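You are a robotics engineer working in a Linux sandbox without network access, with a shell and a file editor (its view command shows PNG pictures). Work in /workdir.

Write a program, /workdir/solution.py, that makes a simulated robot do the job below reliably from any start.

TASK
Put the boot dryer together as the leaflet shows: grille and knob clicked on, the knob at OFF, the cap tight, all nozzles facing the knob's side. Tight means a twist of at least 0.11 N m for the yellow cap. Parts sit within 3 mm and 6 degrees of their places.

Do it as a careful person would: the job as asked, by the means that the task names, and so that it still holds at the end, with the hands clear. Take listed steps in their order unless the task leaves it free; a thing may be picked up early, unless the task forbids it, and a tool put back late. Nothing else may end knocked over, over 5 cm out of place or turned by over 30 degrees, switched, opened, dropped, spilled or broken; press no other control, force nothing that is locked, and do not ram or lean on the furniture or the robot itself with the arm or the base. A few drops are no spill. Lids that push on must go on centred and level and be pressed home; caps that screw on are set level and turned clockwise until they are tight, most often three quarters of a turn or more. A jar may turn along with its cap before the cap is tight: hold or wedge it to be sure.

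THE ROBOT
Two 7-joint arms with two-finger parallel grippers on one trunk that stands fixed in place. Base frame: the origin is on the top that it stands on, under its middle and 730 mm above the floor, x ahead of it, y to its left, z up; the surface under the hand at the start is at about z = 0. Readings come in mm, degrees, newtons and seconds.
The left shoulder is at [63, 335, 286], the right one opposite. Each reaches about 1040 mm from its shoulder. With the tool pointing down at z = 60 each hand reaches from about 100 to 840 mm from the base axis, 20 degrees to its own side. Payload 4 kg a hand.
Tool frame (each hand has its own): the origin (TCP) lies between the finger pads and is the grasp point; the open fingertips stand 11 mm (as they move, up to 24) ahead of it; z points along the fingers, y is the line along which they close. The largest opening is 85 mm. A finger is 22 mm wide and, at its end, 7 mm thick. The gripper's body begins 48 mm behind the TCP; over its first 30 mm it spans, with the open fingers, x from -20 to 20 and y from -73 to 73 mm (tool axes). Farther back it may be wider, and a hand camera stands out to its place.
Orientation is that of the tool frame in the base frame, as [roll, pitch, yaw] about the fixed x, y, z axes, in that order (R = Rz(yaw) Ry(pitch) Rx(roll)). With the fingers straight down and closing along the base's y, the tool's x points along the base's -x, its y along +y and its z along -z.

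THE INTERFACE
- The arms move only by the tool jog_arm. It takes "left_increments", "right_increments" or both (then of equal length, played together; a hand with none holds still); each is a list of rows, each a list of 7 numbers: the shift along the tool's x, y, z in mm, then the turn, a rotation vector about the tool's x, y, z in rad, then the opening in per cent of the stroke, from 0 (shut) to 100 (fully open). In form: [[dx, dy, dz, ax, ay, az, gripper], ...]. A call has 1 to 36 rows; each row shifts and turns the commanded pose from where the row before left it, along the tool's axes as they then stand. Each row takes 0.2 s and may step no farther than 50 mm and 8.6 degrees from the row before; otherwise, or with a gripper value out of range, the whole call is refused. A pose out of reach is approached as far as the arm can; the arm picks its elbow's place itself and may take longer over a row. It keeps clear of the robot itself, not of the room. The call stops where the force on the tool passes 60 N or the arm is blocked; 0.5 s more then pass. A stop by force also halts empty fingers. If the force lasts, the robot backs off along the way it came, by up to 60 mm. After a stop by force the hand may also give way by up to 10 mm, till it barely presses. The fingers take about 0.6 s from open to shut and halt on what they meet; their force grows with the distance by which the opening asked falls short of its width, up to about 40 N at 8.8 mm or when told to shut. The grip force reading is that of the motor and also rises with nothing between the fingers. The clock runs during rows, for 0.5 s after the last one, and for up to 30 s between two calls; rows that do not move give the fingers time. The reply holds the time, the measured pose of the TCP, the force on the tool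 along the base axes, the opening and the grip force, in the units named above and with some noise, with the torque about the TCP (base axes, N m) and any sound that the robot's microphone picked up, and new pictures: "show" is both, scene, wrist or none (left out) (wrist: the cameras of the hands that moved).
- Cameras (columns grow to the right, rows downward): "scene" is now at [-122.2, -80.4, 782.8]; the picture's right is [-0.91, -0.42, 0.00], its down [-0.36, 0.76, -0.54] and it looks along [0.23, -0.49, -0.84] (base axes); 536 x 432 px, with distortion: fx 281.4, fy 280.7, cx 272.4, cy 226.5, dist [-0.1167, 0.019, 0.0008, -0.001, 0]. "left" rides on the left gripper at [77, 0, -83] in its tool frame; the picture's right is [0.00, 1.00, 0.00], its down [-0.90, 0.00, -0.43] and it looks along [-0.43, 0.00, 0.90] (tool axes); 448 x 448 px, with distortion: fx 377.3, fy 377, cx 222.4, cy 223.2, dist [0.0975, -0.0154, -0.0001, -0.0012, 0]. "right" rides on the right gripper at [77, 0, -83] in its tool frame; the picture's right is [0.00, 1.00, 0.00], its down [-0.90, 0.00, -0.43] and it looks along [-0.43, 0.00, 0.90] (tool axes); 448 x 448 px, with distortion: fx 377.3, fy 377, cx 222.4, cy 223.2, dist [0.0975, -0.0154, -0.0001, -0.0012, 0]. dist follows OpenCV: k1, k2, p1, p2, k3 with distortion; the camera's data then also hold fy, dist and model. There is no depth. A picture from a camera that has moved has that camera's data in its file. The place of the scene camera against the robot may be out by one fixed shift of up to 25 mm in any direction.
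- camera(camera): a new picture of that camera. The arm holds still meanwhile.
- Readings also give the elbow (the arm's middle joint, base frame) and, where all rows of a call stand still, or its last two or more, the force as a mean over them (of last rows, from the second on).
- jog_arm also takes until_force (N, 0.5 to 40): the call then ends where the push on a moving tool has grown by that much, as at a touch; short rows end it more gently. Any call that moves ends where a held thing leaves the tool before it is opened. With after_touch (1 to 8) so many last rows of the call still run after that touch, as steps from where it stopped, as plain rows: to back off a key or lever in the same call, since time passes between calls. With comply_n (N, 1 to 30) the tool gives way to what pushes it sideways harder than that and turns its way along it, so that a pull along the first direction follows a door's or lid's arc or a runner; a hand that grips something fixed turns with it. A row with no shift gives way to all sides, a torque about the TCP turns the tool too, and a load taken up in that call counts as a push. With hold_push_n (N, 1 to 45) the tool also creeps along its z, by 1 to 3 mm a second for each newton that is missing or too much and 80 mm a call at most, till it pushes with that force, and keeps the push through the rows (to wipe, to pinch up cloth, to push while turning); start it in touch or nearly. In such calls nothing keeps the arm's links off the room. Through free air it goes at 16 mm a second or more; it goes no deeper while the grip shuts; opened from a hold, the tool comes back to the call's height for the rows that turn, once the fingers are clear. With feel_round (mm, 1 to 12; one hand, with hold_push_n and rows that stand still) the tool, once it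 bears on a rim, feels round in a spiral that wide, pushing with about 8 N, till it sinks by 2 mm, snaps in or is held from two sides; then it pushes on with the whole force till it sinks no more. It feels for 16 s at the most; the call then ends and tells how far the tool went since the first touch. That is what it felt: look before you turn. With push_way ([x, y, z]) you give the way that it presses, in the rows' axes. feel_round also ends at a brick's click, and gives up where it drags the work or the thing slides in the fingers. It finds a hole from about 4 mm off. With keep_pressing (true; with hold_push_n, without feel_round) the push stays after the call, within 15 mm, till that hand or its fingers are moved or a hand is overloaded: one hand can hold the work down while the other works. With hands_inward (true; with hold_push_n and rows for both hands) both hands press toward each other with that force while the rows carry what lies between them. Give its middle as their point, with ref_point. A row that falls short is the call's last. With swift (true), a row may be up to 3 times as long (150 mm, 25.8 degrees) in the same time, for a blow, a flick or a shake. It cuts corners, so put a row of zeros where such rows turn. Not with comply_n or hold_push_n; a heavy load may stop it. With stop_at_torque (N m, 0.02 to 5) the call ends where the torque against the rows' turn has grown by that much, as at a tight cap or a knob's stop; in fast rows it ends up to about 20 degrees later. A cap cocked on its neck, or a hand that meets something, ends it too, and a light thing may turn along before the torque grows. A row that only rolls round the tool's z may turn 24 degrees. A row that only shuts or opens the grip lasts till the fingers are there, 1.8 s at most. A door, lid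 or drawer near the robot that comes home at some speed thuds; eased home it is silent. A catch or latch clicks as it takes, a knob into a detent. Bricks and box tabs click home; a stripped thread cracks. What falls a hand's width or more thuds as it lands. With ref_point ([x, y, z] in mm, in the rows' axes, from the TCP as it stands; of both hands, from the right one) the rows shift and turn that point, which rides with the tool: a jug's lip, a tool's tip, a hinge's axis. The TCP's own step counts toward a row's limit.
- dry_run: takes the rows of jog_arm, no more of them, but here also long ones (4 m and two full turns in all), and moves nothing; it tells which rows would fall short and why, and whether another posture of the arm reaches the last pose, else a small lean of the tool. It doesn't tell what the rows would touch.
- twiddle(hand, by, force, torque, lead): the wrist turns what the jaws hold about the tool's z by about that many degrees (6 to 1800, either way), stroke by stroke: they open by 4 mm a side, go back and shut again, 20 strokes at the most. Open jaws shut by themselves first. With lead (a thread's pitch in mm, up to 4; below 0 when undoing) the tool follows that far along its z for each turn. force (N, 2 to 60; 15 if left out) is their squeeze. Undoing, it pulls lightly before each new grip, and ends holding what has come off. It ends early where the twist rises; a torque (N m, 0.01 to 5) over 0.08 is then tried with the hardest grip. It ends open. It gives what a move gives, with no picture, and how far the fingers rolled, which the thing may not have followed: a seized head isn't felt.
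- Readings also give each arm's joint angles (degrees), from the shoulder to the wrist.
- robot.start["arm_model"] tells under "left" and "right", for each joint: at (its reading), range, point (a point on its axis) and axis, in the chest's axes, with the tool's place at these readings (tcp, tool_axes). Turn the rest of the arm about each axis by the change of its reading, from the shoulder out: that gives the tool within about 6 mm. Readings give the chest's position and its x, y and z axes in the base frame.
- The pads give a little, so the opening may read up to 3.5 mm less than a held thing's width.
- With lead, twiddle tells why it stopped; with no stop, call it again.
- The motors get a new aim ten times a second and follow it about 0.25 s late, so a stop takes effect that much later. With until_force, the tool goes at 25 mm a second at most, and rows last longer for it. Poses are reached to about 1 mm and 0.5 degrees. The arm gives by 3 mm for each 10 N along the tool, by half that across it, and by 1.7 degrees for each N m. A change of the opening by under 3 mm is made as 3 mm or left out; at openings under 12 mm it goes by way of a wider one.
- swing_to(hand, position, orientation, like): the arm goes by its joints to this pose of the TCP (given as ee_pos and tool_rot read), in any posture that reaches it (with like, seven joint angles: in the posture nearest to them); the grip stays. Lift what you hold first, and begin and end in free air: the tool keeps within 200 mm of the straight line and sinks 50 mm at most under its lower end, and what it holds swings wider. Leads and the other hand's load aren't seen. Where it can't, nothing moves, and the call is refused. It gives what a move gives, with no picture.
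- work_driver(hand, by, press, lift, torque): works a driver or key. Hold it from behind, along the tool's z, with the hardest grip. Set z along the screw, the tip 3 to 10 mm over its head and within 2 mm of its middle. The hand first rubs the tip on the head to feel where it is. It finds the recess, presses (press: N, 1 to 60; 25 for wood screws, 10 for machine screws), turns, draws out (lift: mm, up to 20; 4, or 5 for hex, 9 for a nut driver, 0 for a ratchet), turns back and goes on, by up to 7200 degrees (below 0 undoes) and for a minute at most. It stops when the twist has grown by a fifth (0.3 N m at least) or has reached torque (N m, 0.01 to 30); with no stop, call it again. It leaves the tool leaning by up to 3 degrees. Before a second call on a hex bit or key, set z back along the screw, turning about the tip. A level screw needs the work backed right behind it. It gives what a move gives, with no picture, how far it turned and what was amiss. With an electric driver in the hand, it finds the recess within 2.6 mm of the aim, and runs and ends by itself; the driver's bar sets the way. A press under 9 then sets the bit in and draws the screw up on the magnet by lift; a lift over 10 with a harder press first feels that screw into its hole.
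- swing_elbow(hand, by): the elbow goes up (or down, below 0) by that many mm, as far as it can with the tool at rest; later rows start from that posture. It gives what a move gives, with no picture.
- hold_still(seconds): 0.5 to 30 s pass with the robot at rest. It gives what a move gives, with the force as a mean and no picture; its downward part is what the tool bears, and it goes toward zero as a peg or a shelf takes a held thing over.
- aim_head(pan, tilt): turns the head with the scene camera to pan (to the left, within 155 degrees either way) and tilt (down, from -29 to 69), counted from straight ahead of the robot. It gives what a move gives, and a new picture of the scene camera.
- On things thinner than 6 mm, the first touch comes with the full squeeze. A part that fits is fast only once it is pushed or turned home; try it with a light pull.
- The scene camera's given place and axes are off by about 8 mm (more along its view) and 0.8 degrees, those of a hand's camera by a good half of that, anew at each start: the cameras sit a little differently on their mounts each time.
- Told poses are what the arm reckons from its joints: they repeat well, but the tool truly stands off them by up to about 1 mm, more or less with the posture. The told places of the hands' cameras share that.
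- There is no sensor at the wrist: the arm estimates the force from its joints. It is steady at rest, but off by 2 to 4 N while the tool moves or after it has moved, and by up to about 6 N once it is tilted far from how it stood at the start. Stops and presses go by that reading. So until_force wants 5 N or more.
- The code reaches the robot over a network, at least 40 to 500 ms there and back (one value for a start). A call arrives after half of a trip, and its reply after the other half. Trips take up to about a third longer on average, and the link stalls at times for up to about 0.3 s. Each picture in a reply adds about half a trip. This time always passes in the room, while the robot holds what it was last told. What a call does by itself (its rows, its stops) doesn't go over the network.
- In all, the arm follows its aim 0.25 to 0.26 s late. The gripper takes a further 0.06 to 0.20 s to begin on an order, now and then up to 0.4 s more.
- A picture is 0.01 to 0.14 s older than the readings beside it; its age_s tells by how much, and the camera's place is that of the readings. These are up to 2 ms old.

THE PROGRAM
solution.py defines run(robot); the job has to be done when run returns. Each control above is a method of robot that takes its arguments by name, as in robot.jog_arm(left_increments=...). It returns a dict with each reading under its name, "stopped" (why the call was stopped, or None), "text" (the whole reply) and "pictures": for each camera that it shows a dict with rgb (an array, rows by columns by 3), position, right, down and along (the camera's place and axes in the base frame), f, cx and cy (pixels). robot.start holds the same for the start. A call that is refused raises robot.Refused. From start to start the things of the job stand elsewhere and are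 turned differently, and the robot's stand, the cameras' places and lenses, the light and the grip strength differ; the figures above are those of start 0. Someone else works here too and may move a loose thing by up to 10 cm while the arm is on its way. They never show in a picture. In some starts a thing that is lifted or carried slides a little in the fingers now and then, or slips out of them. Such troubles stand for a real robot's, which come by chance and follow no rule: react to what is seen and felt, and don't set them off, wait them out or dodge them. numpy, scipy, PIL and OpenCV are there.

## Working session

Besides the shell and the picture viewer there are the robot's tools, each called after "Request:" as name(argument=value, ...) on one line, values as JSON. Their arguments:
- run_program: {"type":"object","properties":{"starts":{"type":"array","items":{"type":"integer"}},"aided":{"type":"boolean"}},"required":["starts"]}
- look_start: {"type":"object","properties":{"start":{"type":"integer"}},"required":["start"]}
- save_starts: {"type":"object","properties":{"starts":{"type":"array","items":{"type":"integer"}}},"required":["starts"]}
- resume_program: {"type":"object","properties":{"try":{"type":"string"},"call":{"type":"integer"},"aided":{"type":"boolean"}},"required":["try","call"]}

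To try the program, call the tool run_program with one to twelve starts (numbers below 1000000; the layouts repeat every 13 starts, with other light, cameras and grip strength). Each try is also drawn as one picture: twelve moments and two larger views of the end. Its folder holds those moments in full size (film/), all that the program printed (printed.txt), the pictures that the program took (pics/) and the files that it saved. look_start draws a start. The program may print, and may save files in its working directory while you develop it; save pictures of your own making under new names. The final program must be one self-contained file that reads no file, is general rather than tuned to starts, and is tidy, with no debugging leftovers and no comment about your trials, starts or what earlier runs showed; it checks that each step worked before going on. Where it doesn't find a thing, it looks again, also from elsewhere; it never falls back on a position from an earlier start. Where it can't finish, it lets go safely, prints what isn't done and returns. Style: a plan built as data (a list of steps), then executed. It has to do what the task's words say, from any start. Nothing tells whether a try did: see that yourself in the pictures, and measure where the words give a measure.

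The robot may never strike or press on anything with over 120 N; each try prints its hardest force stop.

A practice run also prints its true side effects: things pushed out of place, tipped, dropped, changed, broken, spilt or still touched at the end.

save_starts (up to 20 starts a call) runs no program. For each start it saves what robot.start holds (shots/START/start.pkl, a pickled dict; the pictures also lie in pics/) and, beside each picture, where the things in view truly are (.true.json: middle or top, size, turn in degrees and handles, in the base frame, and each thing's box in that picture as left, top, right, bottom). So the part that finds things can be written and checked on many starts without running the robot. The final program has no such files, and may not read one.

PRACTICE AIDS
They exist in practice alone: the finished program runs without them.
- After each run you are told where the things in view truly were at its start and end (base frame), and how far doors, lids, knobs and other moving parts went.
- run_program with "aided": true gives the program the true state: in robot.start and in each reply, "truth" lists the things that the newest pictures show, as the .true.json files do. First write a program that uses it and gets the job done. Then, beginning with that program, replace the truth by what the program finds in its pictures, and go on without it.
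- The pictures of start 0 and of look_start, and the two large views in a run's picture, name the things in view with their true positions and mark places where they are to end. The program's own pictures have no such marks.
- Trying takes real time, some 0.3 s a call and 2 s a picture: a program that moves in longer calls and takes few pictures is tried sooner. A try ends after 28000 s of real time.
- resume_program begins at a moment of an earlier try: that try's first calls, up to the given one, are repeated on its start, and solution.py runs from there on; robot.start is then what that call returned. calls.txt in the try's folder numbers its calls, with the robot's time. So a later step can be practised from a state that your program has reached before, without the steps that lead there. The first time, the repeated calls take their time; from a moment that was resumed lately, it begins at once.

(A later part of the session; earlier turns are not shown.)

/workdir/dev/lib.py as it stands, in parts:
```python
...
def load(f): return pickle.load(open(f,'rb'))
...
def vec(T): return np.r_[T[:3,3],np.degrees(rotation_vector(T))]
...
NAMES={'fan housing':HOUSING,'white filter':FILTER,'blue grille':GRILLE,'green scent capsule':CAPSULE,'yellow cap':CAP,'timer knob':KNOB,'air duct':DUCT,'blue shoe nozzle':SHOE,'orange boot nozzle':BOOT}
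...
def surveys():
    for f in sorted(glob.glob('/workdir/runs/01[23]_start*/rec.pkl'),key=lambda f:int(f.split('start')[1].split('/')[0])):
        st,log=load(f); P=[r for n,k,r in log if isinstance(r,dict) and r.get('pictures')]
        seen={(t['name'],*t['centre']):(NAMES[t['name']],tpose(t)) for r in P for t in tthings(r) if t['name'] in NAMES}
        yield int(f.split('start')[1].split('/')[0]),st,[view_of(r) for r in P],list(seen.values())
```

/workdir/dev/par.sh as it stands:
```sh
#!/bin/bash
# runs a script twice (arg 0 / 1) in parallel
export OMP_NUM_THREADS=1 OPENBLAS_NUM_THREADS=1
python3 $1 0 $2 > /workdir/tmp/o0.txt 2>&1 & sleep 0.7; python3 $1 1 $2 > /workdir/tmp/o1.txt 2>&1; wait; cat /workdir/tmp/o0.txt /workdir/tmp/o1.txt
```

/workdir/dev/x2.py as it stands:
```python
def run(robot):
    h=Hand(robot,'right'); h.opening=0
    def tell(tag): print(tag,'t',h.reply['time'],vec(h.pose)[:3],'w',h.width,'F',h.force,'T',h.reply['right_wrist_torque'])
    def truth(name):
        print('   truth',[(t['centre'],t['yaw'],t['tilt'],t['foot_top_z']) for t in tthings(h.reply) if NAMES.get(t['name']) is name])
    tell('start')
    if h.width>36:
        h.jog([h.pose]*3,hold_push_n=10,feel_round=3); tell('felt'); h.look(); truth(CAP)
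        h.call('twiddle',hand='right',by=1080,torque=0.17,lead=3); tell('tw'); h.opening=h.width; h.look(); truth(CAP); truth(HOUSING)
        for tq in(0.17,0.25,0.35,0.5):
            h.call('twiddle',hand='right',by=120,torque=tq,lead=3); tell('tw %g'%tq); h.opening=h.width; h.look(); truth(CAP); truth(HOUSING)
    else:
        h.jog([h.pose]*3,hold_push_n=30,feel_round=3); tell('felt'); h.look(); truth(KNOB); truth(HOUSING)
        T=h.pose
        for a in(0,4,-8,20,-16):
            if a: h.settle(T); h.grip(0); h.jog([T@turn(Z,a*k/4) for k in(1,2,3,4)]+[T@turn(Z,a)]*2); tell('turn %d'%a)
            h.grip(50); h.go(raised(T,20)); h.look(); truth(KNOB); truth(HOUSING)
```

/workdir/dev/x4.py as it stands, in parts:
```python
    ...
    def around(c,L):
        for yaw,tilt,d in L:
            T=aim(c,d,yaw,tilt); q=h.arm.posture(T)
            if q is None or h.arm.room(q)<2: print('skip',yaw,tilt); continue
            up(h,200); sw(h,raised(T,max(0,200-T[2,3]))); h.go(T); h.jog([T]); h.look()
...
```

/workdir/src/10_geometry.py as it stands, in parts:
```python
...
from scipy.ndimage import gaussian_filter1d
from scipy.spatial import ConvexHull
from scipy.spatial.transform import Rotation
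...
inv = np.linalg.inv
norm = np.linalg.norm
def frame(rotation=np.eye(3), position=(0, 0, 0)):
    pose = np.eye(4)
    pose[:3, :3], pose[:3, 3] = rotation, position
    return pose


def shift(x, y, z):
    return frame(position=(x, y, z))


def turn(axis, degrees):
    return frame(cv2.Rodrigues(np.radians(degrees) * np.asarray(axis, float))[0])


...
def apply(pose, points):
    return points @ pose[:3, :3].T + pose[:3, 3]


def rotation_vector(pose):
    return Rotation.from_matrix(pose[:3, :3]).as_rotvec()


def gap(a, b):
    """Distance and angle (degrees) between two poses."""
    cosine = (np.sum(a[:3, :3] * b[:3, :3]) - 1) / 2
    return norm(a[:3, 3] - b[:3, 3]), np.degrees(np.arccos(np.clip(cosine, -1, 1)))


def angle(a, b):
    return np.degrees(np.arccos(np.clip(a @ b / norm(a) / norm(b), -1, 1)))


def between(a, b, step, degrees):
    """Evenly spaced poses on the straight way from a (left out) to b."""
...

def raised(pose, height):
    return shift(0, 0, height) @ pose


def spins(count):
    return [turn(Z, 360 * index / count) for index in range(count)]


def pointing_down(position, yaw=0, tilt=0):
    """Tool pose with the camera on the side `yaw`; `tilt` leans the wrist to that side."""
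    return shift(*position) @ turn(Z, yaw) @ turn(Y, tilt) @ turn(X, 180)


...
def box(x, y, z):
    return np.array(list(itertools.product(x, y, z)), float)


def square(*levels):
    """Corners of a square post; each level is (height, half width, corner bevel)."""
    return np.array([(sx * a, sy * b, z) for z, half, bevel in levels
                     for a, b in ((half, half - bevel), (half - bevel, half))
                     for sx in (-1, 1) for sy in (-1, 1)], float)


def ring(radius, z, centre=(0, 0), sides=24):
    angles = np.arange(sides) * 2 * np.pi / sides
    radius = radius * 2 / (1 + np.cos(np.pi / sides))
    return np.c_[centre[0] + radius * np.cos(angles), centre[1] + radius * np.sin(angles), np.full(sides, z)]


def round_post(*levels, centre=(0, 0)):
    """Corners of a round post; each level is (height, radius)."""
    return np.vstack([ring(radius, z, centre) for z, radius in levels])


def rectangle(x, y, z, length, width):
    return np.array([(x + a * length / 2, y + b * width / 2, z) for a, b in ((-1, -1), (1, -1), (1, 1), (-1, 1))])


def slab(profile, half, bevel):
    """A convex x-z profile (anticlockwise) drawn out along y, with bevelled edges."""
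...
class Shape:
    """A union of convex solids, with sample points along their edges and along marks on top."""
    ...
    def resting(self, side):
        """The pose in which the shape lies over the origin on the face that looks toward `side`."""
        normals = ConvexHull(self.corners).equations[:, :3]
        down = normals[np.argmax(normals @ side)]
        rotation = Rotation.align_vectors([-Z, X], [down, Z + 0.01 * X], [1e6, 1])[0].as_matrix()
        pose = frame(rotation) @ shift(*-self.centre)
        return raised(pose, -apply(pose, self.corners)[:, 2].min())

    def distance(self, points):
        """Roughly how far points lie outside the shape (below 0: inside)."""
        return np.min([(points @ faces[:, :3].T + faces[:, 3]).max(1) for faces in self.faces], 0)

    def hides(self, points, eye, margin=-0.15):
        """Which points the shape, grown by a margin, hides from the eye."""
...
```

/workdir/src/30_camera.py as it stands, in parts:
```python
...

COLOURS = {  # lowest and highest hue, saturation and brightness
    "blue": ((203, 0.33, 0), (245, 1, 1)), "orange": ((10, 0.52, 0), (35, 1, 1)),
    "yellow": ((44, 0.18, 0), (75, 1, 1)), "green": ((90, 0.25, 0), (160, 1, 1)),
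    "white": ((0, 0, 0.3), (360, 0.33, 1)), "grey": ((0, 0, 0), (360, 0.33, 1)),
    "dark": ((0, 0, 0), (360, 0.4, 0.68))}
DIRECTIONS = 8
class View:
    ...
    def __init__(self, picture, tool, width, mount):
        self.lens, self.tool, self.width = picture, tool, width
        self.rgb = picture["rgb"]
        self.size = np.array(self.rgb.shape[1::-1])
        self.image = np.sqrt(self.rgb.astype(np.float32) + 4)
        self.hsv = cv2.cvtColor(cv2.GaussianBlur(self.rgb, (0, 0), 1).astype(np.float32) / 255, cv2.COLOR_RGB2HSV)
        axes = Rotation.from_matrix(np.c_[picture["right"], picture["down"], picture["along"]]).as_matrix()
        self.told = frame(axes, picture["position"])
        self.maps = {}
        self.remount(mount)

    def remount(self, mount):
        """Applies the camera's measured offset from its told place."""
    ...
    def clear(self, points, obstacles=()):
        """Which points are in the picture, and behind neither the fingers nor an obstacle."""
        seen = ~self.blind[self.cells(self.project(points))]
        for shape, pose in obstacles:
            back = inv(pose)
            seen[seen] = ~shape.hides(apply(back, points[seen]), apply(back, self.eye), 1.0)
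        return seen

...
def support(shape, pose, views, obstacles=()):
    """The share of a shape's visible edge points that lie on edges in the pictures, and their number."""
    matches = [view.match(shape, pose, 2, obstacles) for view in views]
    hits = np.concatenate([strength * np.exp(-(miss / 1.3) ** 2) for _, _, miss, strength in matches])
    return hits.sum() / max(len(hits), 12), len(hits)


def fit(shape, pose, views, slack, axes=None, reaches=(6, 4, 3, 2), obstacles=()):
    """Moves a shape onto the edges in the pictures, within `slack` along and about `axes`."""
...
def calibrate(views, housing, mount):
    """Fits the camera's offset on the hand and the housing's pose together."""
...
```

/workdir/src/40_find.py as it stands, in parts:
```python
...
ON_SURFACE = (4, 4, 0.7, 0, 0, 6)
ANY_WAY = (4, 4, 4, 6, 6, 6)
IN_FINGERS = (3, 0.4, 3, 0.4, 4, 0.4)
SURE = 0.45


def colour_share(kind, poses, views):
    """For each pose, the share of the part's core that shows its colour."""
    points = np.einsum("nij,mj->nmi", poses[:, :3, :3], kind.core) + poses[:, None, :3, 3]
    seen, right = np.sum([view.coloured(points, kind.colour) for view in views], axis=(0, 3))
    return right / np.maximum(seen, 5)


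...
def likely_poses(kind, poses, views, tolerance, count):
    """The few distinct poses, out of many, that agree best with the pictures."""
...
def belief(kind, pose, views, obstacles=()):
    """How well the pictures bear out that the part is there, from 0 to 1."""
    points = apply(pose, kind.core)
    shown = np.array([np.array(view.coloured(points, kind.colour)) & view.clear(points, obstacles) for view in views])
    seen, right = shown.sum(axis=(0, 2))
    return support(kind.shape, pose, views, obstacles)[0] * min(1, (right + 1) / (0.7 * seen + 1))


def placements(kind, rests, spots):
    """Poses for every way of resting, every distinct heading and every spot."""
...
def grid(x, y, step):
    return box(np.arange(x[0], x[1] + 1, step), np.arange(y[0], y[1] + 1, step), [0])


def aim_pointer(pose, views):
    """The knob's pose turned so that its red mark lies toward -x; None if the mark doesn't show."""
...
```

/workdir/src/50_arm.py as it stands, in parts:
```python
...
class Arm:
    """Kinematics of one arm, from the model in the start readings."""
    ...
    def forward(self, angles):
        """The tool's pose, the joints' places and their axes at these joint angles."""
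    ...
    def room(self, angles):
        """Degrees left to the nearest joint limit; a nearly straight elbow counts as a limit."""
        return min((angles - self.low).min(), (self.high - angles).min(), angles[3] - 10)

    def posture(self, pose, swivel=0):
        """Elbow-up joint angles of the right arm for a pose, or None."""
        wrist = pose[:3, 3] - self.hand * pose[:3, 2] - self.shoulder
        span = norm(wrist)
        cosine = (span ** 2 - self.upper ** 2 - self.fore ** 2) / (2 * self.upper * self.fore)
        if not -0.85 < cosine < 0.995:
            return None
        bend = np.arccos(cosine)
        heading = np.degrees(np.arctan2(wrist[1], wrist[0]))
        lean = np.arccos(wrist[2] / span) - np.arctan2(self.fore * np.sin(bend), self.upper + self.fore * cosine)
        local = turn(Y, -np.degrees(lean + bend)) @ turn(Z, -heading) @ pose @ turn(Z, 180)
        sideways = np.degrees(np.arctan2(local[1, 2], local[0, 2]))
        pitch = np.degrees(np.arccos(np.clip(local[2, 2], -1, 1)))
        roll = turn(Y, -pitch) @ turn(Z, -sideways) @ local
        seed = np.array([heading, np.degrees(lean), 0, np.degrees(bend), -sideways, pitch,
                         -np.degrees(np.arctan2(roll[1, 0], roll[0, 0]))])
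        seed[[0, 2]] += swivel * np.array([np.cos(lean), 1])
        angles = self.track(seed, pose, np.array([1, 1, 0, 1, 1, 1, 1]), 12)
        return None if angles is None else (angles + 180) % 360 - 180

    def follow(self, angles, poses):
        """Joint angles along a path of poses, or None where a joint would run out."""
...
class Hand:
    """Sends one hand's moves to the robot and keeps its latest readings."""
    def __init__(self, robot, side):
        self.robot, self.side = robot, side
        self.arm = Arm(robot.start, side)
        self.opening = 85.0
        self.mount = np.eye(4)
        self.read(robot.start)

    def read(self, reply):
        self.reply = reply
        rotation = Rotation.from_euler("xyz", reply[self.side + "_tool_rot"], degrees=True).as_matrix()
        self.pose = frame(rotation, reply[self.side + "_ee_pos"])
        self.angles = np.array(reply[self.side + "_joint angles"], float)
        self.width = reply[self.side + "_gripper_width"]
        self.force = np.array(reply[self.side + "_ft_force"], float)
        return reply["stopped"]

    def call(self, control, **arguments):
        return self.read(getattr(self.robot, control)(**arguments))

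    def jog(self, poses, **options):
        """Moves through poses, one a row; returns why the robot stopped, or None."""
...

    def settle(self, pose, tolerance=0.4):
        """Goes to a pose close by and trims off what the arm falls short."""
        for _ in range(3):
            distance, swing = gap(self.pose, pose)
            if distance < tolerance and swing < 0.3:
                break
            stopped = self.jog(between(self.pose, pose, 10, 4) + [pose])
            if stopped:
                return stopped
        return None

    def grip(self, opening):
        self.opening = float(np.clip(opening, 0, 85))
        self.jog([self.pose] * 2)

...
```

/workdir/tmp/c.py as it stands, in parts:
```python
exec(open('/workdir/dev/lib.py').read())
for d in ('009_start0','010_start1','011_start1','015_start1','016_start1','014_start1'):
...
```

```bash
cd /workdir && cp -r src tmp/src_v0 && cat > src/20_kit.py <<'E'

# ---------------------------------------------------------------- the gripper

def fingertip(width):
    """How far the fingertips stand ahead of the TCP at an opening."""
    return 57 * np.sqrt(1 - ((width / 2 - 5) / 57) ** 2) - 32.8


@functools.lru_cache(maxsize=None)
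def gripper(width):
    """The hand with its fingers, camera and wrist as a shape in the tool frame."""
    inner, tip = width / 2, fingertip(width)
    finger = [box((-11, 11), (inner, inner + 6), (tip - 38, tip)),
              box((-11, 11), (inner + 1, inner + 12), (tip - 40, tip - 12)),
              np.array([(x, y, z) for x in (-19, 19) for y, z in (
                  (inner + 1, tip - 41), (inner + 15, tip - 37), (inner + 31, tip - 50),
                  (min(inner + 42, 73), -75), (10, -75))])]
    return Shape(finger + [corners * (1, -1, 1) for corners in finger]
                 + [box((-20, 20), (-36, 36), (-85, -50)), round_post((-85, 38), (-140, 47), (-340, 47)),
                    box((35, 102), (-16, 16), (-125, -84)), box((30, 85), (-48, 48), (-185, -135))], spacing=7)


# ---------------------------------------------------------------- the kit
# A part's frame has its origin in the middle of its foot, z up and x toward the knob's side.

DECK = 64
SPIGOT = 20
DUCT_RISE = 70
IN_HOLDER = 6
SOCKETS = [(-45, y) for y in (-125, -45, 45, 125)]
RECESS, NECK, SHAFT = (38, -90), (38, 15), (38, 105)
SPIGOT_SOLID = square((0, 11.8, 0), (4.3, 14.25, 0), (SPIGOT + 3, 14.25, 0))


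@dataclass(eq=False)
class Kind:
    """A sort of thing.

    holds: (point, heading of the fingers' plane, width, cost) for each place to grip it.
    sides: directions that may point down when it has fallen over.
    symmetry: how many turns about z look alike; `reversible` if it has no top and bottom.
    spigot: it stands in a holder at first. pointer: its mark tells its heading.
    """
    name: str
    colour: str
    solids: list
    marks: list = field(default_factory=list)
    holds: list = field(default_factory=list)
    sides: list = field(default_factory=list)
    symmetry: int = 1
    reversible: bool = False
    spigot: bool = False
    pointer: bool = False

    def __post_init__(self):
        self.shape = Shape(self.solids, self.marks, 5)
        self.rough = Shape(self.solids, self.marks, max(14, self.shape.radius / 6))
        self.height = self.shape.corners[:, 2].max()
        self.alike = spins(1 if self.pointer else self.symmetry)
        if self.reversible:
            self.alike += [spin @ shift(0, 0, self.height) @ turn(Y, 180) for spin in self.alike]
        core = self.shape.centre + 0.6 * (self.rough.skin - self.shape.centre)
        core = core[self.shape.distance(core) < -1]
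        self.core = core[np.linspace(0, len(core) - 1, 8).astype(int)]
        self.upright = shift(0, 0, IN_HOLDER * self.spigot)
        self.fallen = [self.shape.resting(side) for side in self.sides]

    @functools.cached_property
    def grasps(self):
        """The ways to grip it: from all round each hold, with a deep or a shallow bite."""
        headings = np.arange(0, 360, 15) if self.pointer else (0,) if self.symmetry > 1 else (0, 180)
        return [Grasp(self, pointing_down(point, heading + more, tilt) @ shift(0, 0, bite - fingertip(width)),
                      width, cost + (10 - bite) / 4)
                for point, heading, width, cost in self.holds for more in headings
                for tilt in range(-180, 180, 10) for bite in (10, 5, 0)]


@dataclass(eq=False)
class Grasp:
    """The tool's pose in a part's frame, and the opening when it holds the part."""
    kind: Kind
    pose: np.ndarray
    width: float
    cost: float = 0

    @property
    def opening(self):
        return min(85, round(self.width + 14))


HOUSING = Kind(
    "housing", "dark",
    [np.vstack([ring(15, z, (x, y), 16) for x in (-70, 70) for y in (-145, 145) for z in (0, DECK)]),
     round_post((DECK - 2, 15.2), (75.5, 15.2), centre=NECK)],
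    [rectangle(x, y, DECK, 29.3, 29.3) for x, y in SOCKETS]
    + [rectangle(*RECESS, DECK, 51, 73.2), ring(11.6, 75.5, NECK, 16)])
FILTER = Kind(
    "filter", "white", [slab([(-23.5, 0), (23.5, 0), (23.5, 15), (-23.5, 15)], 34.5, 1)],
    holds=[((0, 0, 15), 90, 47, 0), ((0, 0, 15), 0, 69, 2)], sides=[X, Y], symmetry=2, reversible=True)
GRILLE = Kind(
    "grille", "blue",
    [box((-29.2, 29.2), (-40.2, 40.2), (4.5, 7.2)), box((-24.5, 24.5), (-35.5, 35.5), (0, 6)),
     slab([(-6, 4.6), (6, 4.6), (6, 23), (-6, 23)], 20, 2.3)],
    [box([x], (7.55 * row - 1, 7.55 * row + 1), [7.3]) for x in (-23, 23) for row in range(-4, 5, 2)],
    holds=[((0, 0, 21), 90, 12, 0), ((0, 25, 6), 90, 58, 4), ((0, -25, 6), 90, 58, 4)],
    sides=[Z, (0.55, 0, 0.83), (0, 0.6, 0.8)], symmetry=2)
CAPSULE = Kind(
    "capsule", "green", [round_post((0, 9), (2, 11), (40, 11), (42, 9))],
    holds=[((0, 0, 38), 0, 22, 0), ((0, 0, 30), 0, 22, 0.5)], sides=[X], symmetry=24, reversible=True)
CAP = Kind(
    "cap", "yellow", [round_post((0, 19.3), (25, 19.3))],
    holds=[((0, 0, 16), 0, 38.5, 0)], sides=[X, Z], symmetry=24)
KNOB = Kind(
    "knob", "white", [round_post((0, 16.7), (17.5, 16.7))],
    holds=[((0, 0, 14), 0, 33.5, 0)], sides=[X, Z], symmetry=24, pointer=True)
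DUCT = Kind(
    "duct", "grey", [square((SPIGOT, 17.4, 1.8), (SPIGOT + DUCT_RISE, 17.4, 1.8)), SPIGOT_SOLID],
    [rectangle(0, 0, SPIGOT + DUCT_RISE, 29, 29)],
    holds=[((0, 0, 72), 0, 35, 0), ((0, 0, 55), 0, 35, 1)], sides=[X, Z], symmetry=4, spigot=True)
SHOE = Kind(
    "shoe nozzle", "blue",
    [slab([(-17, 20.7), (17, 20.7), (17, 101), (12.5, 105.5), (4.5, 103.5), (-17, 50.5)], 16.7, 2.2), SPIGOT_SOLID],
    holds=[((5, 0, 74), 0, 33.6, 0), ((0, 0, 55), 0, 33.6, 1), ((0, 0, 40), 90, 33.6, 2)],
    sides=[Y, -Y, X, -X, (-0.93, 0, 0.38)], spigot=True)
BOOT = Kind(
    "boot nozzle", "orange",
    [slab([(-17, 21.3), (17, 21.3), (17, 66), (-17, 66)], 16.7, 2.2),
     slab([(-17, 57), (17, 57), (59.7, 81), (61.5, 93), (54, 100.5), (-8, 86.5), (-17, 71)], 16.7, 2.2),
     SPIGOT_SOLID],
    holds=[((9, 0, 72), 0, 33.6, 0), ((0, 0, 55), 0, 33.6, 1), ((0, 0, 39), 90, 33.6, 2), ((0, 0, 32), 90, 33.6, 3)],
    sides=[Y, -Y, -X, (0.86, 0, -0.51), (-0.22, 0, 0.98)], spigot=True)
HOLDER = Shape([box((-40, 40), (-38, 38), (-IN_HOLDER, SPIGOT))], spacing=14)
STOCK = {BOOT: 2, GRILLE: 1, SHOE: 2, CAPSULE: 1, CAP: 1, DUCT: 6, KNOB: 1, FILTER: 1}

E
python3 - <<'E'
import re
p='/workdir/src/30_camera.py'; s=open(p).read()
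s=s.replace('''COLOURS = {  # lowest and highest hue, saturation and brightness
    "blue": ((203, 0.33, 0), (245, 1, 1)), "orange": ((10, 0.52, 0), (35, 1, 1)),
    "yellow": ((44, 0.18, 0), (75, 1, 1)), "green": ((90, 0.25, 0), (160, 1, 1)),
    "white": ((0, 0, 0.3), (360, 0.33, 1)), "grey": ((0, 0, 0), (360, 0.33, 1)),
    "dark": ((0, 0, 0), (360, 0.4, 0.68))}''','''COLOURS = {  # lowest and highest hue, saturation and brightness (1 is that of the table)
    "blue": ((203, 0.33, 0), (245, 1, 9)), "orange": ((10, 0.52, 0), (35, 1, 9)),
    "yellow": ((44, 0.18, 0), (75, 1, 9)), "green": ((90, 0.25, 0), (160, 1, 9)),
    "white": ((0, 0, 0.9), (360, 0.33, 9)), "grey": ((0, 0, 0), (360, 0.33, 9)),
    "dark": ((0, 0, 0), (360, 0.4, 0.8)), "strong": ((0, 0.33, 0), (360, 1, 9))}''')
s=s.replace('''cv2.COLOR_RGB2HSV)
''','''cv2.COLOR_RGB2HSV)
        self.hsv[..., 2] /= np.percentile(self.hsv[self.hsv[..., 1] <= max(0.3, self.hsv[..., 1].min()), 2], 70)
''')
s=s.replace('''        for shape, pose in obstacles:
            back = inv(pose)
            seen[seen] = ~shape.hides(apply(back, points[seen]), apply(back, self.eye), 1.0)
''','''        rays = (points - self.eye) / norm(points - self.eye, axis=1, keepdims=True)
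        for shape, pose in obstacles:
            middle = apply(pose, shape.centre) - self.eye
            near = seen & (middle @ middle - (rays @ middle) ** 2 < (shape.radius + 2) ** 2)
            if near.any():
                back = inv(pose)
                seen[near] = ~shape.hides(apply(back, points[near]), apply(back, self.eye), 1.0)
''')
open(p,'w').write(s)
p='/workdir/src/50_arm.py'; s=open(p).read()
s=s.replace('''        """Degrees left to the nearest joint limit; a nearly straight elbow counts as a limit."""
        return min((angles - self.low).min(), (self.high - angles).min(), angles[3] - 10)''','''        """Degrees left to the nearest joint limit; a nearly straight elbow or wrist counts as one."""
        return min((angles - self.low).min(), (self.high - angles).min(), angles[3] - 10, abs(angles[5]) - 10)''')
s=s.replace('''    def posture(self, pose, swivel=0):''','''    def posture(self, pose):''').replace('''        seed[[0, 2]] += swivel * np.array([np.cos(lean), 1])\n''','')
s=s.replace('''        self.mount = np.eye(4)
''','''        self.mount = np.eye(4)
        self.sounds = ""
''').replace('''        self.force = np.array(reply[self.side + "_ft_force"], float)
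''','''        self.sounds += str(reply.get("heard") or "")
''')
open(p,'w').write(s)
E
cat > src/60_scene.py <<'E'

# ---------------------------------------------------------------- what is known of the table

WORK_AREA = (60, 460), (-1060, 60)
BEHIND = Shape([np.array([(x, y, z) for y in (-1300, 400) for x, z in ((70, 0), (-70, 280), (-600, 280), (-600, 0))])],
               spacing=400)
COLUMN = Shape([round_post((0, 60), (330, 60))], spacing=100)


@dataclass(eq=False)
class Part:
    kind: Kind
    pose: np.ndarray

    @property
    def centre(self):
        return apply(self.pose, self.kind.shape.centre)

    @property
    def standing(self):
        """Upright on the table or in a holder."""
        return angle(self.pose[:3, 2], Z) < 4 and abs(self.pose[2, 3] - self.kind.upright[2, 3]) < 3


class Scene:
    """The housing, the parts fitted to it (in its frame), the loose parts and what stands around."""

    def __init__(self, arm):
        self.housing = None
        self.fitted, self.loose, self.holders = [], [], []
        self.fixtures = [(BEHIND, np.eye(4)), (COLUMN, shift(*arm.shoulder[:2], 0))]
        self.clutter = cKDTree(np.empty((0, 2)))
        self.extent = WORK_AREA

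    def things(self, without=None):
        """Shapes and poses of everything known on the table."""
        if self.housing is None:
            return []
        return ([(HOUSING.rough, self.housing)] + [(HOLDER, pose) for pose in self.holders]
                + [(part.kind.rough, self.housing @ part.pose) for part in self.fitted if part is not without]
                + [(part.kind.rough, part.pose) for part in self.loose if part is not without])

    def missing(self, kind):
        return STOCK[kind] - sum(part.kind is kind for part in self.fitted + self.loose)

    def vacant_holders(self):
        return [pose for pose in self.holders if all(gap(pose, part.pose)[0] > 25 for part in self.loose)]

    def surfaces(self, spots):
        """The spots, lifted onto the housing or a holder where they lie over one."""
        spots = spots.copy()
        for shape, pose in [(HOLDER, pose) for pose in self.holders] + [(HOUSING.rough, self.housing)]:
            over = shape.distance(apply(inv(pose), spots * (1, 1, 0) + 10 * Z)) < 0
            spots[over, 2] = IN_HOLDER + SPIGOT if shape is HOLDER else DECK
        return spots

    def find_housing(self, views, spots):
        """Searches the pictures for the housing; tells whether it was found."""
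        poses = likely_poses(HOUSING, placements(HOUSING, [np.eye(4)], spots), views, 10, 8)
        poses = [fit(HOUSING.shape, pose, views, (15, 15, 5, 0, 0, 6), reaches=(10, 8, 6, 4, 3)) for pose in poses]
        beliefs = [support(HOUSING.shape, pose, views)[0] for pose in poses]
        if max(beliefs, default=0) < SURE:
            return False
        pose = poses[np.argmax(beliefs)]
        self.housing = raised(pose, -pose[2, 3])
        return True

    def judge(self, kind, pose, views, slack, without=None):
        """Fits a part from a first guess; returns the belief in it and its pose."""
        obstacles = self.things(without)
        if kind.spigot and Part(kind, pose).standing:
            obstacles.append((HOLDER, pose))
        pose = fit(kind.shape, pose, views, slack, obstacles=obstacles)
        return belief(kind, pose, views, obstacles), pose

    def find(self, kind, views, spots, fallen=False):
        """Adds the missing parts of a kind that the pictures show, standing or fallen over."""
        spots = self.surfaces(spots) if fallen or not kind.spigot else spots
        for shape, pose in self.things():
            spots = spots[(shape.distance(apply(inv(pose), spots + 12 * Z)) > 6) | (shape is HOLDER)]
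        spots = spots[near_colour(kind.colour, spots, views)]
        rests = [np.eye(4)] + kind.fallen if fallen else [kind.upright]
        found = []
        for pose in likely_poses(kind, placements(kind, rests, spots), views, 4, 4 * self.missing(kind) + 12 * fallen + 4):
            score, pose = self.judge(kind, pose, views, ON_SURFACE)
            if fallen:
                free_score, free_pose = self.judge(kind, pose, views, ANY_WAY)
                score, pose = (free_score, free_pose) if free_score > score + 0.06 else (score, pose)
            found.append((score, Part(kind, pose)))
        for score, part in sorted(found, key=lambda entry: -entry[0]):
            core = apply(part.pose, kind.core)
            if score > FOUND and self.missing(kind) > 0 and all(
                    other.kind.rough.distance(apply(inv(other.pose), core)).min() > 2 for other in self.loose):
                self.add(part, views)

    def add(self, part, views):
        if part.kind.pointer:
            pointed = aim_pointer(part.pose, views)
            part.pose = part.pose if pointed is None else pointed
        if part.kind.spigot and part.standing:
            self.holders = [pose for pose in self.holders if gap(pose, part.pose)[0] > 30] + [part.pose]
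        self.loose.append(part)

    def review(self, views):
        """Forgets the loose parts that the pictures show to be gone from their places."""
        for part in list(self.loose):
            obstacles = self.things(part)
            if support(part.kind.shape, part.pose, views, obstacles)[1] > 25:
                if self.judge(part.kind, part.pose, views, ON_SURFACE, part)[0] < SURE:
                    self.loose.remove(part)

    def note_surroundings(self, views):
        """Marks the coloured things that are not of the kit, and the stretch of table that the kit takes."""
        places = np.array([part.centre for part in self.loose] + [self.housing[:3, 3]])
        self.extent = tuple(zip(places.min(0), places.max(0)))[:2]
        spots = raised_points = grid((WORK_AREA[0][0], self.extent[0][1]), (-1060, 200), 10) + 40 * Z
        seen, coloured = np.zeros((2, len(spots)))
        for view in views:
            beyond = spots + (spots - view.eye) * 40 / (view.eye[2] - 40)
            clear = view.clear(beyond, self.things()) & (np.abs(spots[:, 1] - view.eye[1]) < 200)
            seen += clear
            coloured += clear & view.coloured(spots, "strong")[1]
        spots = spots[(seen > 0) & (coloured == seen)]
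        for shape, pose in self.things():
            spots = spots[shape.distance(apply(inv(pose), spots - 30 * Z)) > 20]
        self.clutter = cKDTree(spots[:, :2])

    def crowding(self, points):
        """A cost for reaching low over foreign things, whose height isn't known."""
        low = points[points[:, 2] < 220]
        over = np.isfinite(self.clutter.query(low[:, :2], distance_upper_bound=15)[0])
        return np.sum(1 - low[over, 2] / 220) / 4

E
python3 - <<'E'
p='/workdir/src/10_geometry.py'; s=open(p).read()
s=s.replace('import ConvexHull','import ConvexHull, cKDTree')
open(p,'w').write(s)
p='/workdir/src/60_scene.py'; s=open(p).read()
s=s.replace('spots = raised_points = ','spots = ')
open(p,'w').write(s)
p='/workdir/src/40_find.py'; s=open(p).read()
s=s.replace('SURE = 0.45\n','SURE, FOUND = 0.45, 0.58\n')
s=s.replace('''def colour_share(''','''def near_colour(colour, spots, views):
    """Which spots have the colour close above them in some picture."""
    points = spots[:, None] + box((-14, 0, 14), (-14, 0, 14), [14])
    return np.any([view.coloured(points, colour)[1] for view in views], axis=(0, 2))


def colour_share(''')
open(p,'w').write(s)
E
cat > tmp/a.py <<'E'
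exec(open('/workdir/dev/lib.py').read())
import time
out={}
for s,st,V,seen in surveys():
    if s%2!=int(sys.argv[1]): continue
    t=time.process_time()
    sc=Scene(Arm(st,'right'))
    Ht=[p for k,p in seen if k is HOUSING][0]
    ok=sc.find_housing(V[:5],grid(*WORK_AREA,15)); H=sc.housing
    e0=vec(inv(Ht)@H)
    CV=[V[i] for i in(1,2,5,6,7)]; H,M=calibrate(CV,H,np.eye(4)); H,M=calibrate(CV,H,M)
    for v in V: v.remount(M)
    sc.housing=H
    print(s,'H',ok,e0[[0,1,2,5]],vec(inv(Ht)@H)[[0,1,2,5]],'t %.1f'%(time.process_time()-t))
    line=''
    for k,n in STOCK.items():
        t=time.process_time()
        sc.find(k,V[:5],grid(*WORK_AREA,5))
        P=[p for p in sc.loose if p.kind is k]
        err=np.max([min((gap(p.pose,q@a) for kk,q in seen if kk is k for a in k.alike),key=sum) for p in P] or [(0,0)],0)
        b=min([sc.judge(k,p.pose,V[:5],ON_SURFACE,p)[0] for p in P] or [0])
        t=time.process_time()-t
        # next best
        STOCK[k]+=1; F=FOUND; FOUND=0.05; hs=list(sc.holders); m=len(sc.loose); sc.find(k,V[:5],grid(*WORK_AREA,5)); nb=0
        for p in sc.loose[m:]: nb=max(nb,sc.judge(k,p.pose,V[:5],ON_SURFACE,p)[0])
        sc.loose=sc.loose[:m]; sc.holders=hs; STOCK[k]-=1; FOUND=F
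        line+=' %s%s %.2f/%.2f e%.1f,%.0f (%.0fs)'%(k.name[:4],'!MISS'*(len(P)<n),b,nb,*err,t)
    sc.note_surroundings(V[:5])
    print('   ',line,sc.clutter.n,flush=True)
    out[s]=(H,M,[(p.kind.name,p.pose) for p in sc.loose],sc.holders,sc.clutter.data,sc.extent)
pickle.dump(out,open('/workdir/tmp/scenes%s.pkl'%sys.argv[1],'wb'))
E
time dev/par.sh tmp/a.py
```

```text
14 H True [-1.79 -5.24  0.   -0.15] [-0.61 -0.6   0.62  0.01] t 5.0
     boot 0.84/0.00 e1.7,0 (1s) gril 0.80/0.60 e2.5,0 (1s) shoe 0.87/0.13 e1.9,2 (1s) caps 0.85/0.00 e1.0,4 (0s) cap 0.90/0.00 e0.9,5 (0s) duct 0.89/0.44 e0.9,0 (3s) knob 0.91/0.42 e1.4,1 (0s) filt 0.81/0.49 e0.6,0 (3s) 355
16 H True [-0.23  2.53  0.    0.24] [ 0.37  0.4  -0.81  0.28] t 4.4
     boot 0.82/0.56 e1.9,0 (1s) gril 0.82/0.33 e1.5,0 (1s) shoe 0.79/0.00 e2.0,0 (1s) caps 0.92/0.00 e1.1,6 (0s) cap 0.88/0.39 e1.2,6 (0s) duct 0.80/0.51 e2.2,1 (3s) knob 0.79/0.45 e1.2,1 (0s) filt 0.91/0.49 e1.1,1 (2s) 150
18 H True [-1.69 -3.47  0.   -0.41] [ 0.1  -1.03 -0.63 -0.42] t 4.3
     boot 0.84/0.58 e2.1,0 (1s) gril 0.84/0.56 e1.3,0 (1s) shoe 0.86/0.36 e2.2,1 (1s) caps 0.98/0.00 e1.7,1 (0s) cap 0.90/0.00 e2.1,6 (0s) duct 0.89/0.49 e1.8,1 (3s) knob 0.84/0.35 e1.1,1 (0s) filt 0.82/0.42 e2.0,1 (3s) 132
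20 H True [-5.82  3.18  0.    0.55] [-0.26  0.49  0.92  0.4 ] t 4.1
     boot 0.84/0.00 e2.2,1 (1s) gril 0.86/0.48 e2.2,0 (1s) shoe 0.86/0.07 e1.4,1 (0s) caps 0.91/0.00 e1.6,1 (0s) cap 0.88/0.00 e1.9,0 (0s) duct 0.83/0.45 e1.7,1 (3s) knob 0.81/0.29 e0.9,1 (0s) filt 0.72/0.44 e1.3,1 (2s) 342
22 H True [ 2.28 -1.51  0.    0.45] [-0.77  0.39  0.76  0.4 ] t 4.5
     boot 0.75/0.65 e1.6,0 (1s) gril 0.80/0.48 e3.6,0 (1s) shoe 0.91/0.31 e1.8,1 (1s) caps 0.85/0.00 e2.1,3 (0s) cap 0.83/0.00 e0.8,1 (0s) duct 0.89/0.53 e1.5,1 (3s) knob 0.80/0.35 e1.3,1 (0s) filt 0.79/0.46 e0.9,1 (3s) 227
24 H True [2.83 5.26 0.   0.13] [ 0.83  0.21 -0.33  0.05] t 4.9
     boot 0.84/0.00 e0.9,0 (1s) gril 0.83/0.33 e1.6,1 (1s) shoe 0.90/0.31 e1.4,3 (1s) caps 0.90/0.00 e1.1,2 (0s) cap 0.97/0.00 e0.5,7 (0s) duct 0.92/0.46 e1.5,0 (3s) knob 0.86/0.38 e0.6,1 (0s) filt 0.82/0.45 e1.2,0 (3s) 329
13 H True [-8.05 -5.08  0.    0.35] [-0.16 -1.71 -1.69  0.25] t 5.0
     boot 0.91/0.63 e2.8,0 (1s) gril 0.85/0.54 e1.0,0 (1s) shoe 0.84/0.30 e1.8,3 (1s) caps 0.88/0.00 e2.5,0 (0s) cap 0.88/0.00 e3.3,4 (0s) duct 0.90/0.58 e2.7,0 (3s) knob 0.81/0.43 e2.1,1 (0s) filt 0.77/0.55 e1.5,2 (2s) 161
15 H True [ 5.38 -3.31  0.   -0.15] [ 0.04 -0.41  0.67 -0.25] t 4.6
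     boot 0.76/0.55 e1.5,1 (1s) gril 0.83/0.56 e0.8,0 (1s) shoe 0.88/0.00 e0.9,1 (1s) caps 0.87/0.00 e1.2,6 (0s) cap 0.95/0.00 e1.0,5 (0s) duct 0.87/0.48 e0.7,1 (3s) knob 0.81/0.32 e0.7,0 (0s) filt 0.79/0.40 e0.8,0 (2s) 209
17 H True [-1.93 -2.32  0.   -0.08] [-0.45  0.22  1.51 -0.13] t 4.1
     boot 0.84/0.43 e2.8,1 (1s) gril 0.79/0.58 e3.2,0 (1s) shoe 0.85/0.21 e1.5,1 (1s) caps 0.91/0.00 e2.3,1 (0s) cap 0.90/0.00 e2.8,1 (0s) duct 0.89/0.53 e1.7,0 (3s) knob 0.81/0.43 e2.0,1 (0s) filt 0.89/0.46 e1.0,1 (3s) 164
19 H True [ 1.87  4.26  0.   -0.37] [-0.03  0.23 -0.48 -0.4 ] t 4.3
     boot 0.87/0.55 e1.8,0 (1s) gril 0.81/0.35 e1.2,0 (1s) shoe 0.86/0.00 e1.7,2 (1s) caps 0.94/0.00 e1.0,6 (0s) cap 0.89/0.00 e0.8,1 (0s) duct 0.91/0.53 e0.9,0 (3s) knob 0.86/0.33 e1.4,0 (0s) filt 0.88/0.71 e0.9,0 (2s) 189
21 H True [ 1.4   5.54  0.   -0.22] [-0.47  0.19  0.51 -0.03] t 4.2
     boot 0.81/0.00 e1.3,1 (1s) gril 0.83/0.43 e2.3,0 (1s) shoe 0.65/0.30 e1.2,93 (1s) caps 0.92/0.00 e1.0,7 (0s) cap 0.93/0.00 e1.1,3 (0s) duct 0.91/0.42 e1.3,1 (3s) knob 0.83/0.35 e1.2,1 (0s) filt 0.70/0.57 e0.4,0 (3s) 341
23 H True [-2.36 -3.92  0.   -0.01] [0.35 0.22 1.42 0.03] t 4.6
     boot 0.80/0.51 e1.5,0 (1s) gril 0.79/0.44 e2.2,0 (1s) shoe 0.86/0.00 e1.1,1 (1s) caps 0.88/0.00 e1.8,1 (0s) cap 0.91/0.00 e1.9,2 (0s) duct 0.86/0.52 e2.3,1 (3s) knob 0.92/0.43 e0.8,0 (0s) filt 0.77/0.40 e1.3,1 (3s) 166
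25 H True [-0.65  0.13  0.    0.55] [-0.07 -0.9   0.16  0.56] t 4.0
     boot 0.72/0.55 e0.8,0 (1s) gril 0.82/0.47 e0.9,1 (1s) shoe 0.86/0.00 e1.3,2 (1s) caps 0.84/0.00 e0.9,3 (0s) cap 0.87/0.00 e0.8,2 (0s) duct 0.79/0.55 e1.4,1 (3s) knob 0.83/0.38 e0.7,1 (0s) filt 0.74/0.42 e1.5,0 (2s) 181
real	2m21.146s
user	4m19.487s
sys	0m0.693s
```

```bash
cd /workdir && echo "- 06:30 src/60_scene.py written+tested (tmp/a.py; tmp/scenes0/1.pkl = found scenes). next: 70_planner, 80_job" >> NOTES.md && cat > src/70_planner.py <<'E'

# ---------------------------------------------------------------- planning

HOVER = 90
NEAR = 45
MOST_TILT = 68
PATH_MARGIN = 20


@dataclass(eq=False)
class Seat:
    """Where a part is put: its pose, how deep it goes in, and how far above it may be let go."""
    pose: np.ndarray
    depth: float = 0
    drop: float = 2
    on_housing: bool = False


def backed(tool, distance):
    return tool @ shift(0, 0, -distance)


def lifted(pose, height):
    return raised(pose, max(0, height - pose[2, 3]))


def clearance(points, obstacles, enough=40):
    """The least distance from the points to the table or an obstacle, up to `enough`."""
    least = min(enough, points[:, 2].min())
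    for shape, pose in obstacles:
        near = points[norm(points - apply(pose, shape.centre), axis=1) < shape.radius + max(least, 0)]
        if len(near):
            least = min(least, shape.distance(apply(inv(pose), near)).min())
    return least


class Planner:
    """Chooses grasps, viewpoints and paths that the arm can reach and that keep clear of things."""

    def __init__(self, arm, scene):
        self.arm, self.scene = arm, scene

    def strain(self, tool):
        """A cost for the arm's posture at a tool pose; infinite if it can't be reached."""
        angles = self.arm.posture(tool)
        room = -1 if angles is None else self.arm.room(angles)
        if room < 4:
            return np.inf
        return max(0, 16 - room) / 5 + (angles[6] / 130) ** 2 + (angles[4] / 120) ** 2

    def effort(self, grasp, seat, obstacles):
        """A cost for taking a part from, or leaving it at, a place; infinite if that can't be done."""
        place = raised(seat.pose, seat.drop)
        tool, shut, wide = place @ grasp.pose, gripper(round(grasp.width)).skin, gripper(grasp.opening).skin
        room = 8
        for skin, pose, own in ((shut, tool, False), (wide, tool, True), (wide, backed(tool, 15), True),
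                                (wide, backed(tool, 35), True), (wide, backed(tool, 60), True),
                                (shut, raised(tool, 25), False), (shut, raised(tool, 55), False)):
            room = clearance(apply(pose, skin), obstacles + [(grasp.kind.rough, place)] * own, room)
            if room < 0.8:
                return np.inf
        strain = self.strain(seat.pose @ grasp.pose)
        if strain == np.inf or np.inf in (self.strain(backed(tool, HOVER)), self.strain(raised(tool, HOVER))):
            return np.inf
        return strain + max(0, 5 - room) / 3 + self.scene.crowding(apply(tool, wide))

    def turnings(self, grasp, seat):
        """The like-looking turns of a part at a seat that may be in reach, each with a cost for its tilt."""
        tools = seat.pose @ np.array(grasp.kind.alike) @ grasp.pose
        tilts = np.degrees(np.arccos(np.clip(-tools[:, 2, 2], -1, 1)))
        spans = norm(tools[:, :3, 3] - self.arm.hand * tools[:, :3, 2] - self.arm.shoulder, axis=1)
        usable = (tilts < MOST_TILT) & (spans > 250) & (spans < self.arm.upper + self.arm.fore)
        return [((tilts[index] / 30) ** 2, grasp.kind.alike[index]) for index in np.flatnonzero(usable)]

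    def best_turning(self, grasp, seat, obstacles):
        """The least cost of a grasp at a seat, and the grasp as turned for it."""
        best = np.inf, None
        for cost, spin in self.turnings(grasp, seat):
            turned = Grasp(grasp.kind, spin @ grasp.pose, grasp.width)
            if cost + self.strain(seat.pose @ turned.pose) < best[0]:
                cost += self.effort(turned, seat, obstacles)
                best = (cost, turned) if cost < best[0] else best
        return best

    def transfer(self, part, seats, without=None):
        """The best grasp to take a part to one of the seats, and that seat; None if there is none."""
        source = Seat(part.pose, drop=0)
        obstacles = self.scene.things(without or part) + self.scene.fixtures
        ranked = []
        for grasp in part.kind.grasps:
            at_source = [cost for cost, _ in self.turnings(grasp, source)]
            at_seats = at_source and [cost for seat in seats for cost, _ in self.turnings(grasp, seat)]
            if at_seats:
                ranked.append((grasp.cost + min(at_source), min(at_seats), grasp))
        best, choice = np.inf, None
        for first, second, grasp in sorted(ranked, key=lambda entry: entry[0] + entry[1]):
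            if first + second > best - 0.3:
                break
            picking, turned = self.best_turning(grasp, source, obstacles)
            for seat in seats:
                if grasp.cost + picking + second < best - 0.3:
                    total = grasp.cost + picking + self.best_turning(grasp, seat, obstacles)[0]
                    if total < best:
                        best, choice = total, (turned, seat)
        return choice

    def free_spots(self, kind, without=None):
        """Spots on the kit's stretch of table with room all round, the roomiest first."""
        spots = grid(*self.scene.extent, 20)
        room = self.scene.clutter.query(spots[:, :2], distance_upper_bound=500)[0]
        for shape, pose in self.scene.things(without) + self.scene.fixtures:
            room = np.minimum(room, shape.distance(apply(inv(pose), spots + 10 * Z)))
        reach = norm(spots[:, :2] - self.arm.shoulder[:2], axis=1)
        merit = np.minimum(room, 90) - 0.1 * np.abs(reach - 400) - 0.1 * (spots[:, 0] - self.arm.shoulder[0])
        chosen = []
        for index in np.argsort(-merit):
            if room[index] > kind.shape.radius + 10 and all(norm(spots[index] - spot) > 100 for spot in chosen):
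                chosen.append(spots[index])
        return chosen[:3]

    def stands(self, kind, without=None):
        """Seats where a part can be set down upright, to be gripped anew."""
        if kind.spigot:
            holders = sorted(self.scene.vacant_holders(), key=lambda pose: abs(
                norm(pose[:2, 3] - self.arm.shoulder[:2]) - 420))
            return [Seat(pose @ spin, SPIGOT, 5) for pose in holders[:3] for spin in spins(4 // kind.symmetry)]
        return [Seat(shift(*spot) @ spin) for spot in self.free_spots(kind, without)
                for spin in spins(1 if len(kind.alike) > 8 else 8)]

    def beds(self, kind, without=None):
        """Seats where a part can be laid on its side, to be gripped anew."""
        return [Seat(shift(*spot) @ spin @ rest) for spot in self.free_spots(kind, without)
                for spin in spins(8) for rest in kind.fallen if abs(rest[2, 2]) < 0.9]

    def detour(self, part, goal):
        """A grasp and a place on the way, for a part that can't go to its goal in one grip."""
        kind = part.kind
        stands = self.stands(kind, part)
        for seats, onward in ((stands, [goal]), (self.beds(kind, part), [goal] * (not kind.pointer) + stands)):
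            seats = list(seats)
            for _ in range(4):
                choice = seats and self.transfer(part, seats)
                if not choice:
                    break
                if self.transfer(Part(kind, choice[1].pose), onward, part):
                    return choice
                seats.remove(choice[1])
        return None

    def viewpoints(self, point, count):
        """Tool poses that look at a point from well-spread sides."""
        obstacles = self.scene.things() + self.scene.fixtures
        options = []
        for yaw, tilt, distance in itertools.product(range(-140, 141, 35), (-20, -5, 10, 25), (270, 330, 400)):
            tool = pointing_down((0, 0, 0), yaw, tilt)
            eye = point - distance * tool[:3, :3] @ CAMERA_AXIS
            tool = shift(*(eye - apply(tool, CAMERA_PLACE))) @ tool
            cost = self.strain(tool) + max(0, tilt) / 15 + abs(distance - 300) / 70
            if cost < np.inf and tool[2, 3] > 150 and clearance(apply(tool, gripper(85).skin), obstacles) >= 40:
                options.append((cost, eye, tool))
        chosen = []
        while options and len(chosen) < count:
            merits = [min([norm(eye - other[1]) + gap(tool, other[2])[1] for other in chosen] + [260]) / 40 - cost
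                      for cost, eye, tool in options]
            chosen.append(options.pop(np.argmax(merits)))
        return sorted((tool for _, _, tool in chosen), key=lambda tool: np.arctan2(tool[1, 0], tool[0, 0]))

    def route(self, hand, goal, load=None):
        """Rows from the hand's pose to the goal over the lowest clear height, and the posture they end in."""
        skin = gripper(round(hand.width)).skin
        if load:
            skin = np.vstack([skin, apply(inv(load.pose), load.kind.rough.skin)])
        obstacles = self.scene.things() + self.scene.fixtures
        step = (25, 6) if load else (40, 8)

        def keeps(poses, margin):
            return all(clearance(apply(pose, skin), obstacles, margin) >= margin for pose in poses)

        slim = min(2, *(clearance(apply(pose, skin), obstacles) - 1 for pose in (hand.pose, goal)))
        for height in np.arange(min(hand.pose[2, 3], goal[2, 3]), 450, 20):
            first, last = lifted(hand.pose, height), lifted(goal, height)
            up, down = between(hand.pose, first, *step), between(last, goal, *step)
            rising, end = self.arm.follow(hand.angles, up), self.arm.posture(last)
            if rising is None or end is None or not keeps([first, last], PATH_MARGIN):
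                continue
            across = [first]
            for share in np.linspace(0, 1, 41)[1:-1]:
                pose = self.arm.forward(rising[-1] + share * (end - rising[-1]))[0]
                pose[2, 3] = first[2, 3] + share * (last[2, 3] - first[2, 3])
                across.append(pose)
            across = respaced(across + [last], *step)
            if keeps(across, PATH_MARGIN) and keeps(up + down, slim) and not any(
                    self.scene.crowding(apply(pose, skin)) > 2 + self.scene.crowding(apply(end, skin))
                    for pose in across for end in [max(first, last, key=lambda p: self.scene.crowding(apply(p, skin)))]):
                trail = self.arm.follow(rising[-1], across + down)
                if trail:
                    return up + across + down, trail[-1]
        return None, None

E
python3 - <<'E'
p='/workdir/src/70_planner.py'; s=open(p).read()
s=s.replace('''        def keeps(poses, margin):
            return all(clearance(apply(pose, skin), obstacles, margin) >= margin for pose in poses)

        slim = min(2, *(clearance(apply(pose, skin), obstacles) - 1 for pose in (hand.pose, goal)))
''','''        ends = [apply(pose, skin) for pose in (hand.pose, goal)]
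        slim = min(2, *(clearance(points, obstacles) - 1 for points in ends))
        crowded = 2 + max(map(self.scene.crowding, ends))

        def keeps(poses, margin):
            return all(clearance(points, obstacles, margin) >= margin and self.scene.crowding(points) < crowded
                       for points in (apply(pose, skin) for pose in poses))

''').replace('''(40, 8)

        ends''','''(40, 8)
        ends''')
s=s.replace('''            if keeps(across, PATH_MARGIN) and keeps(up + down, slim) and not any(
                    self.scene.crowding(apply(pose, skin)) > 2 + self.scene.crowding(apply(end, skin))
                    for pose in across for end in [max(first, last, key=lambda p: self.scene.crowding(apply(p, skin)))]):
''','''            if keeps(across, PATH_MARGIN) and keeps(up + down, slim):
''')
open(p,'w').write(s)
p='/workdir/src/10_geometry.py'; s=open(p).read()
s=s.replace('''def raised(pose, height):''','''def respaced(poses, step, degrees):
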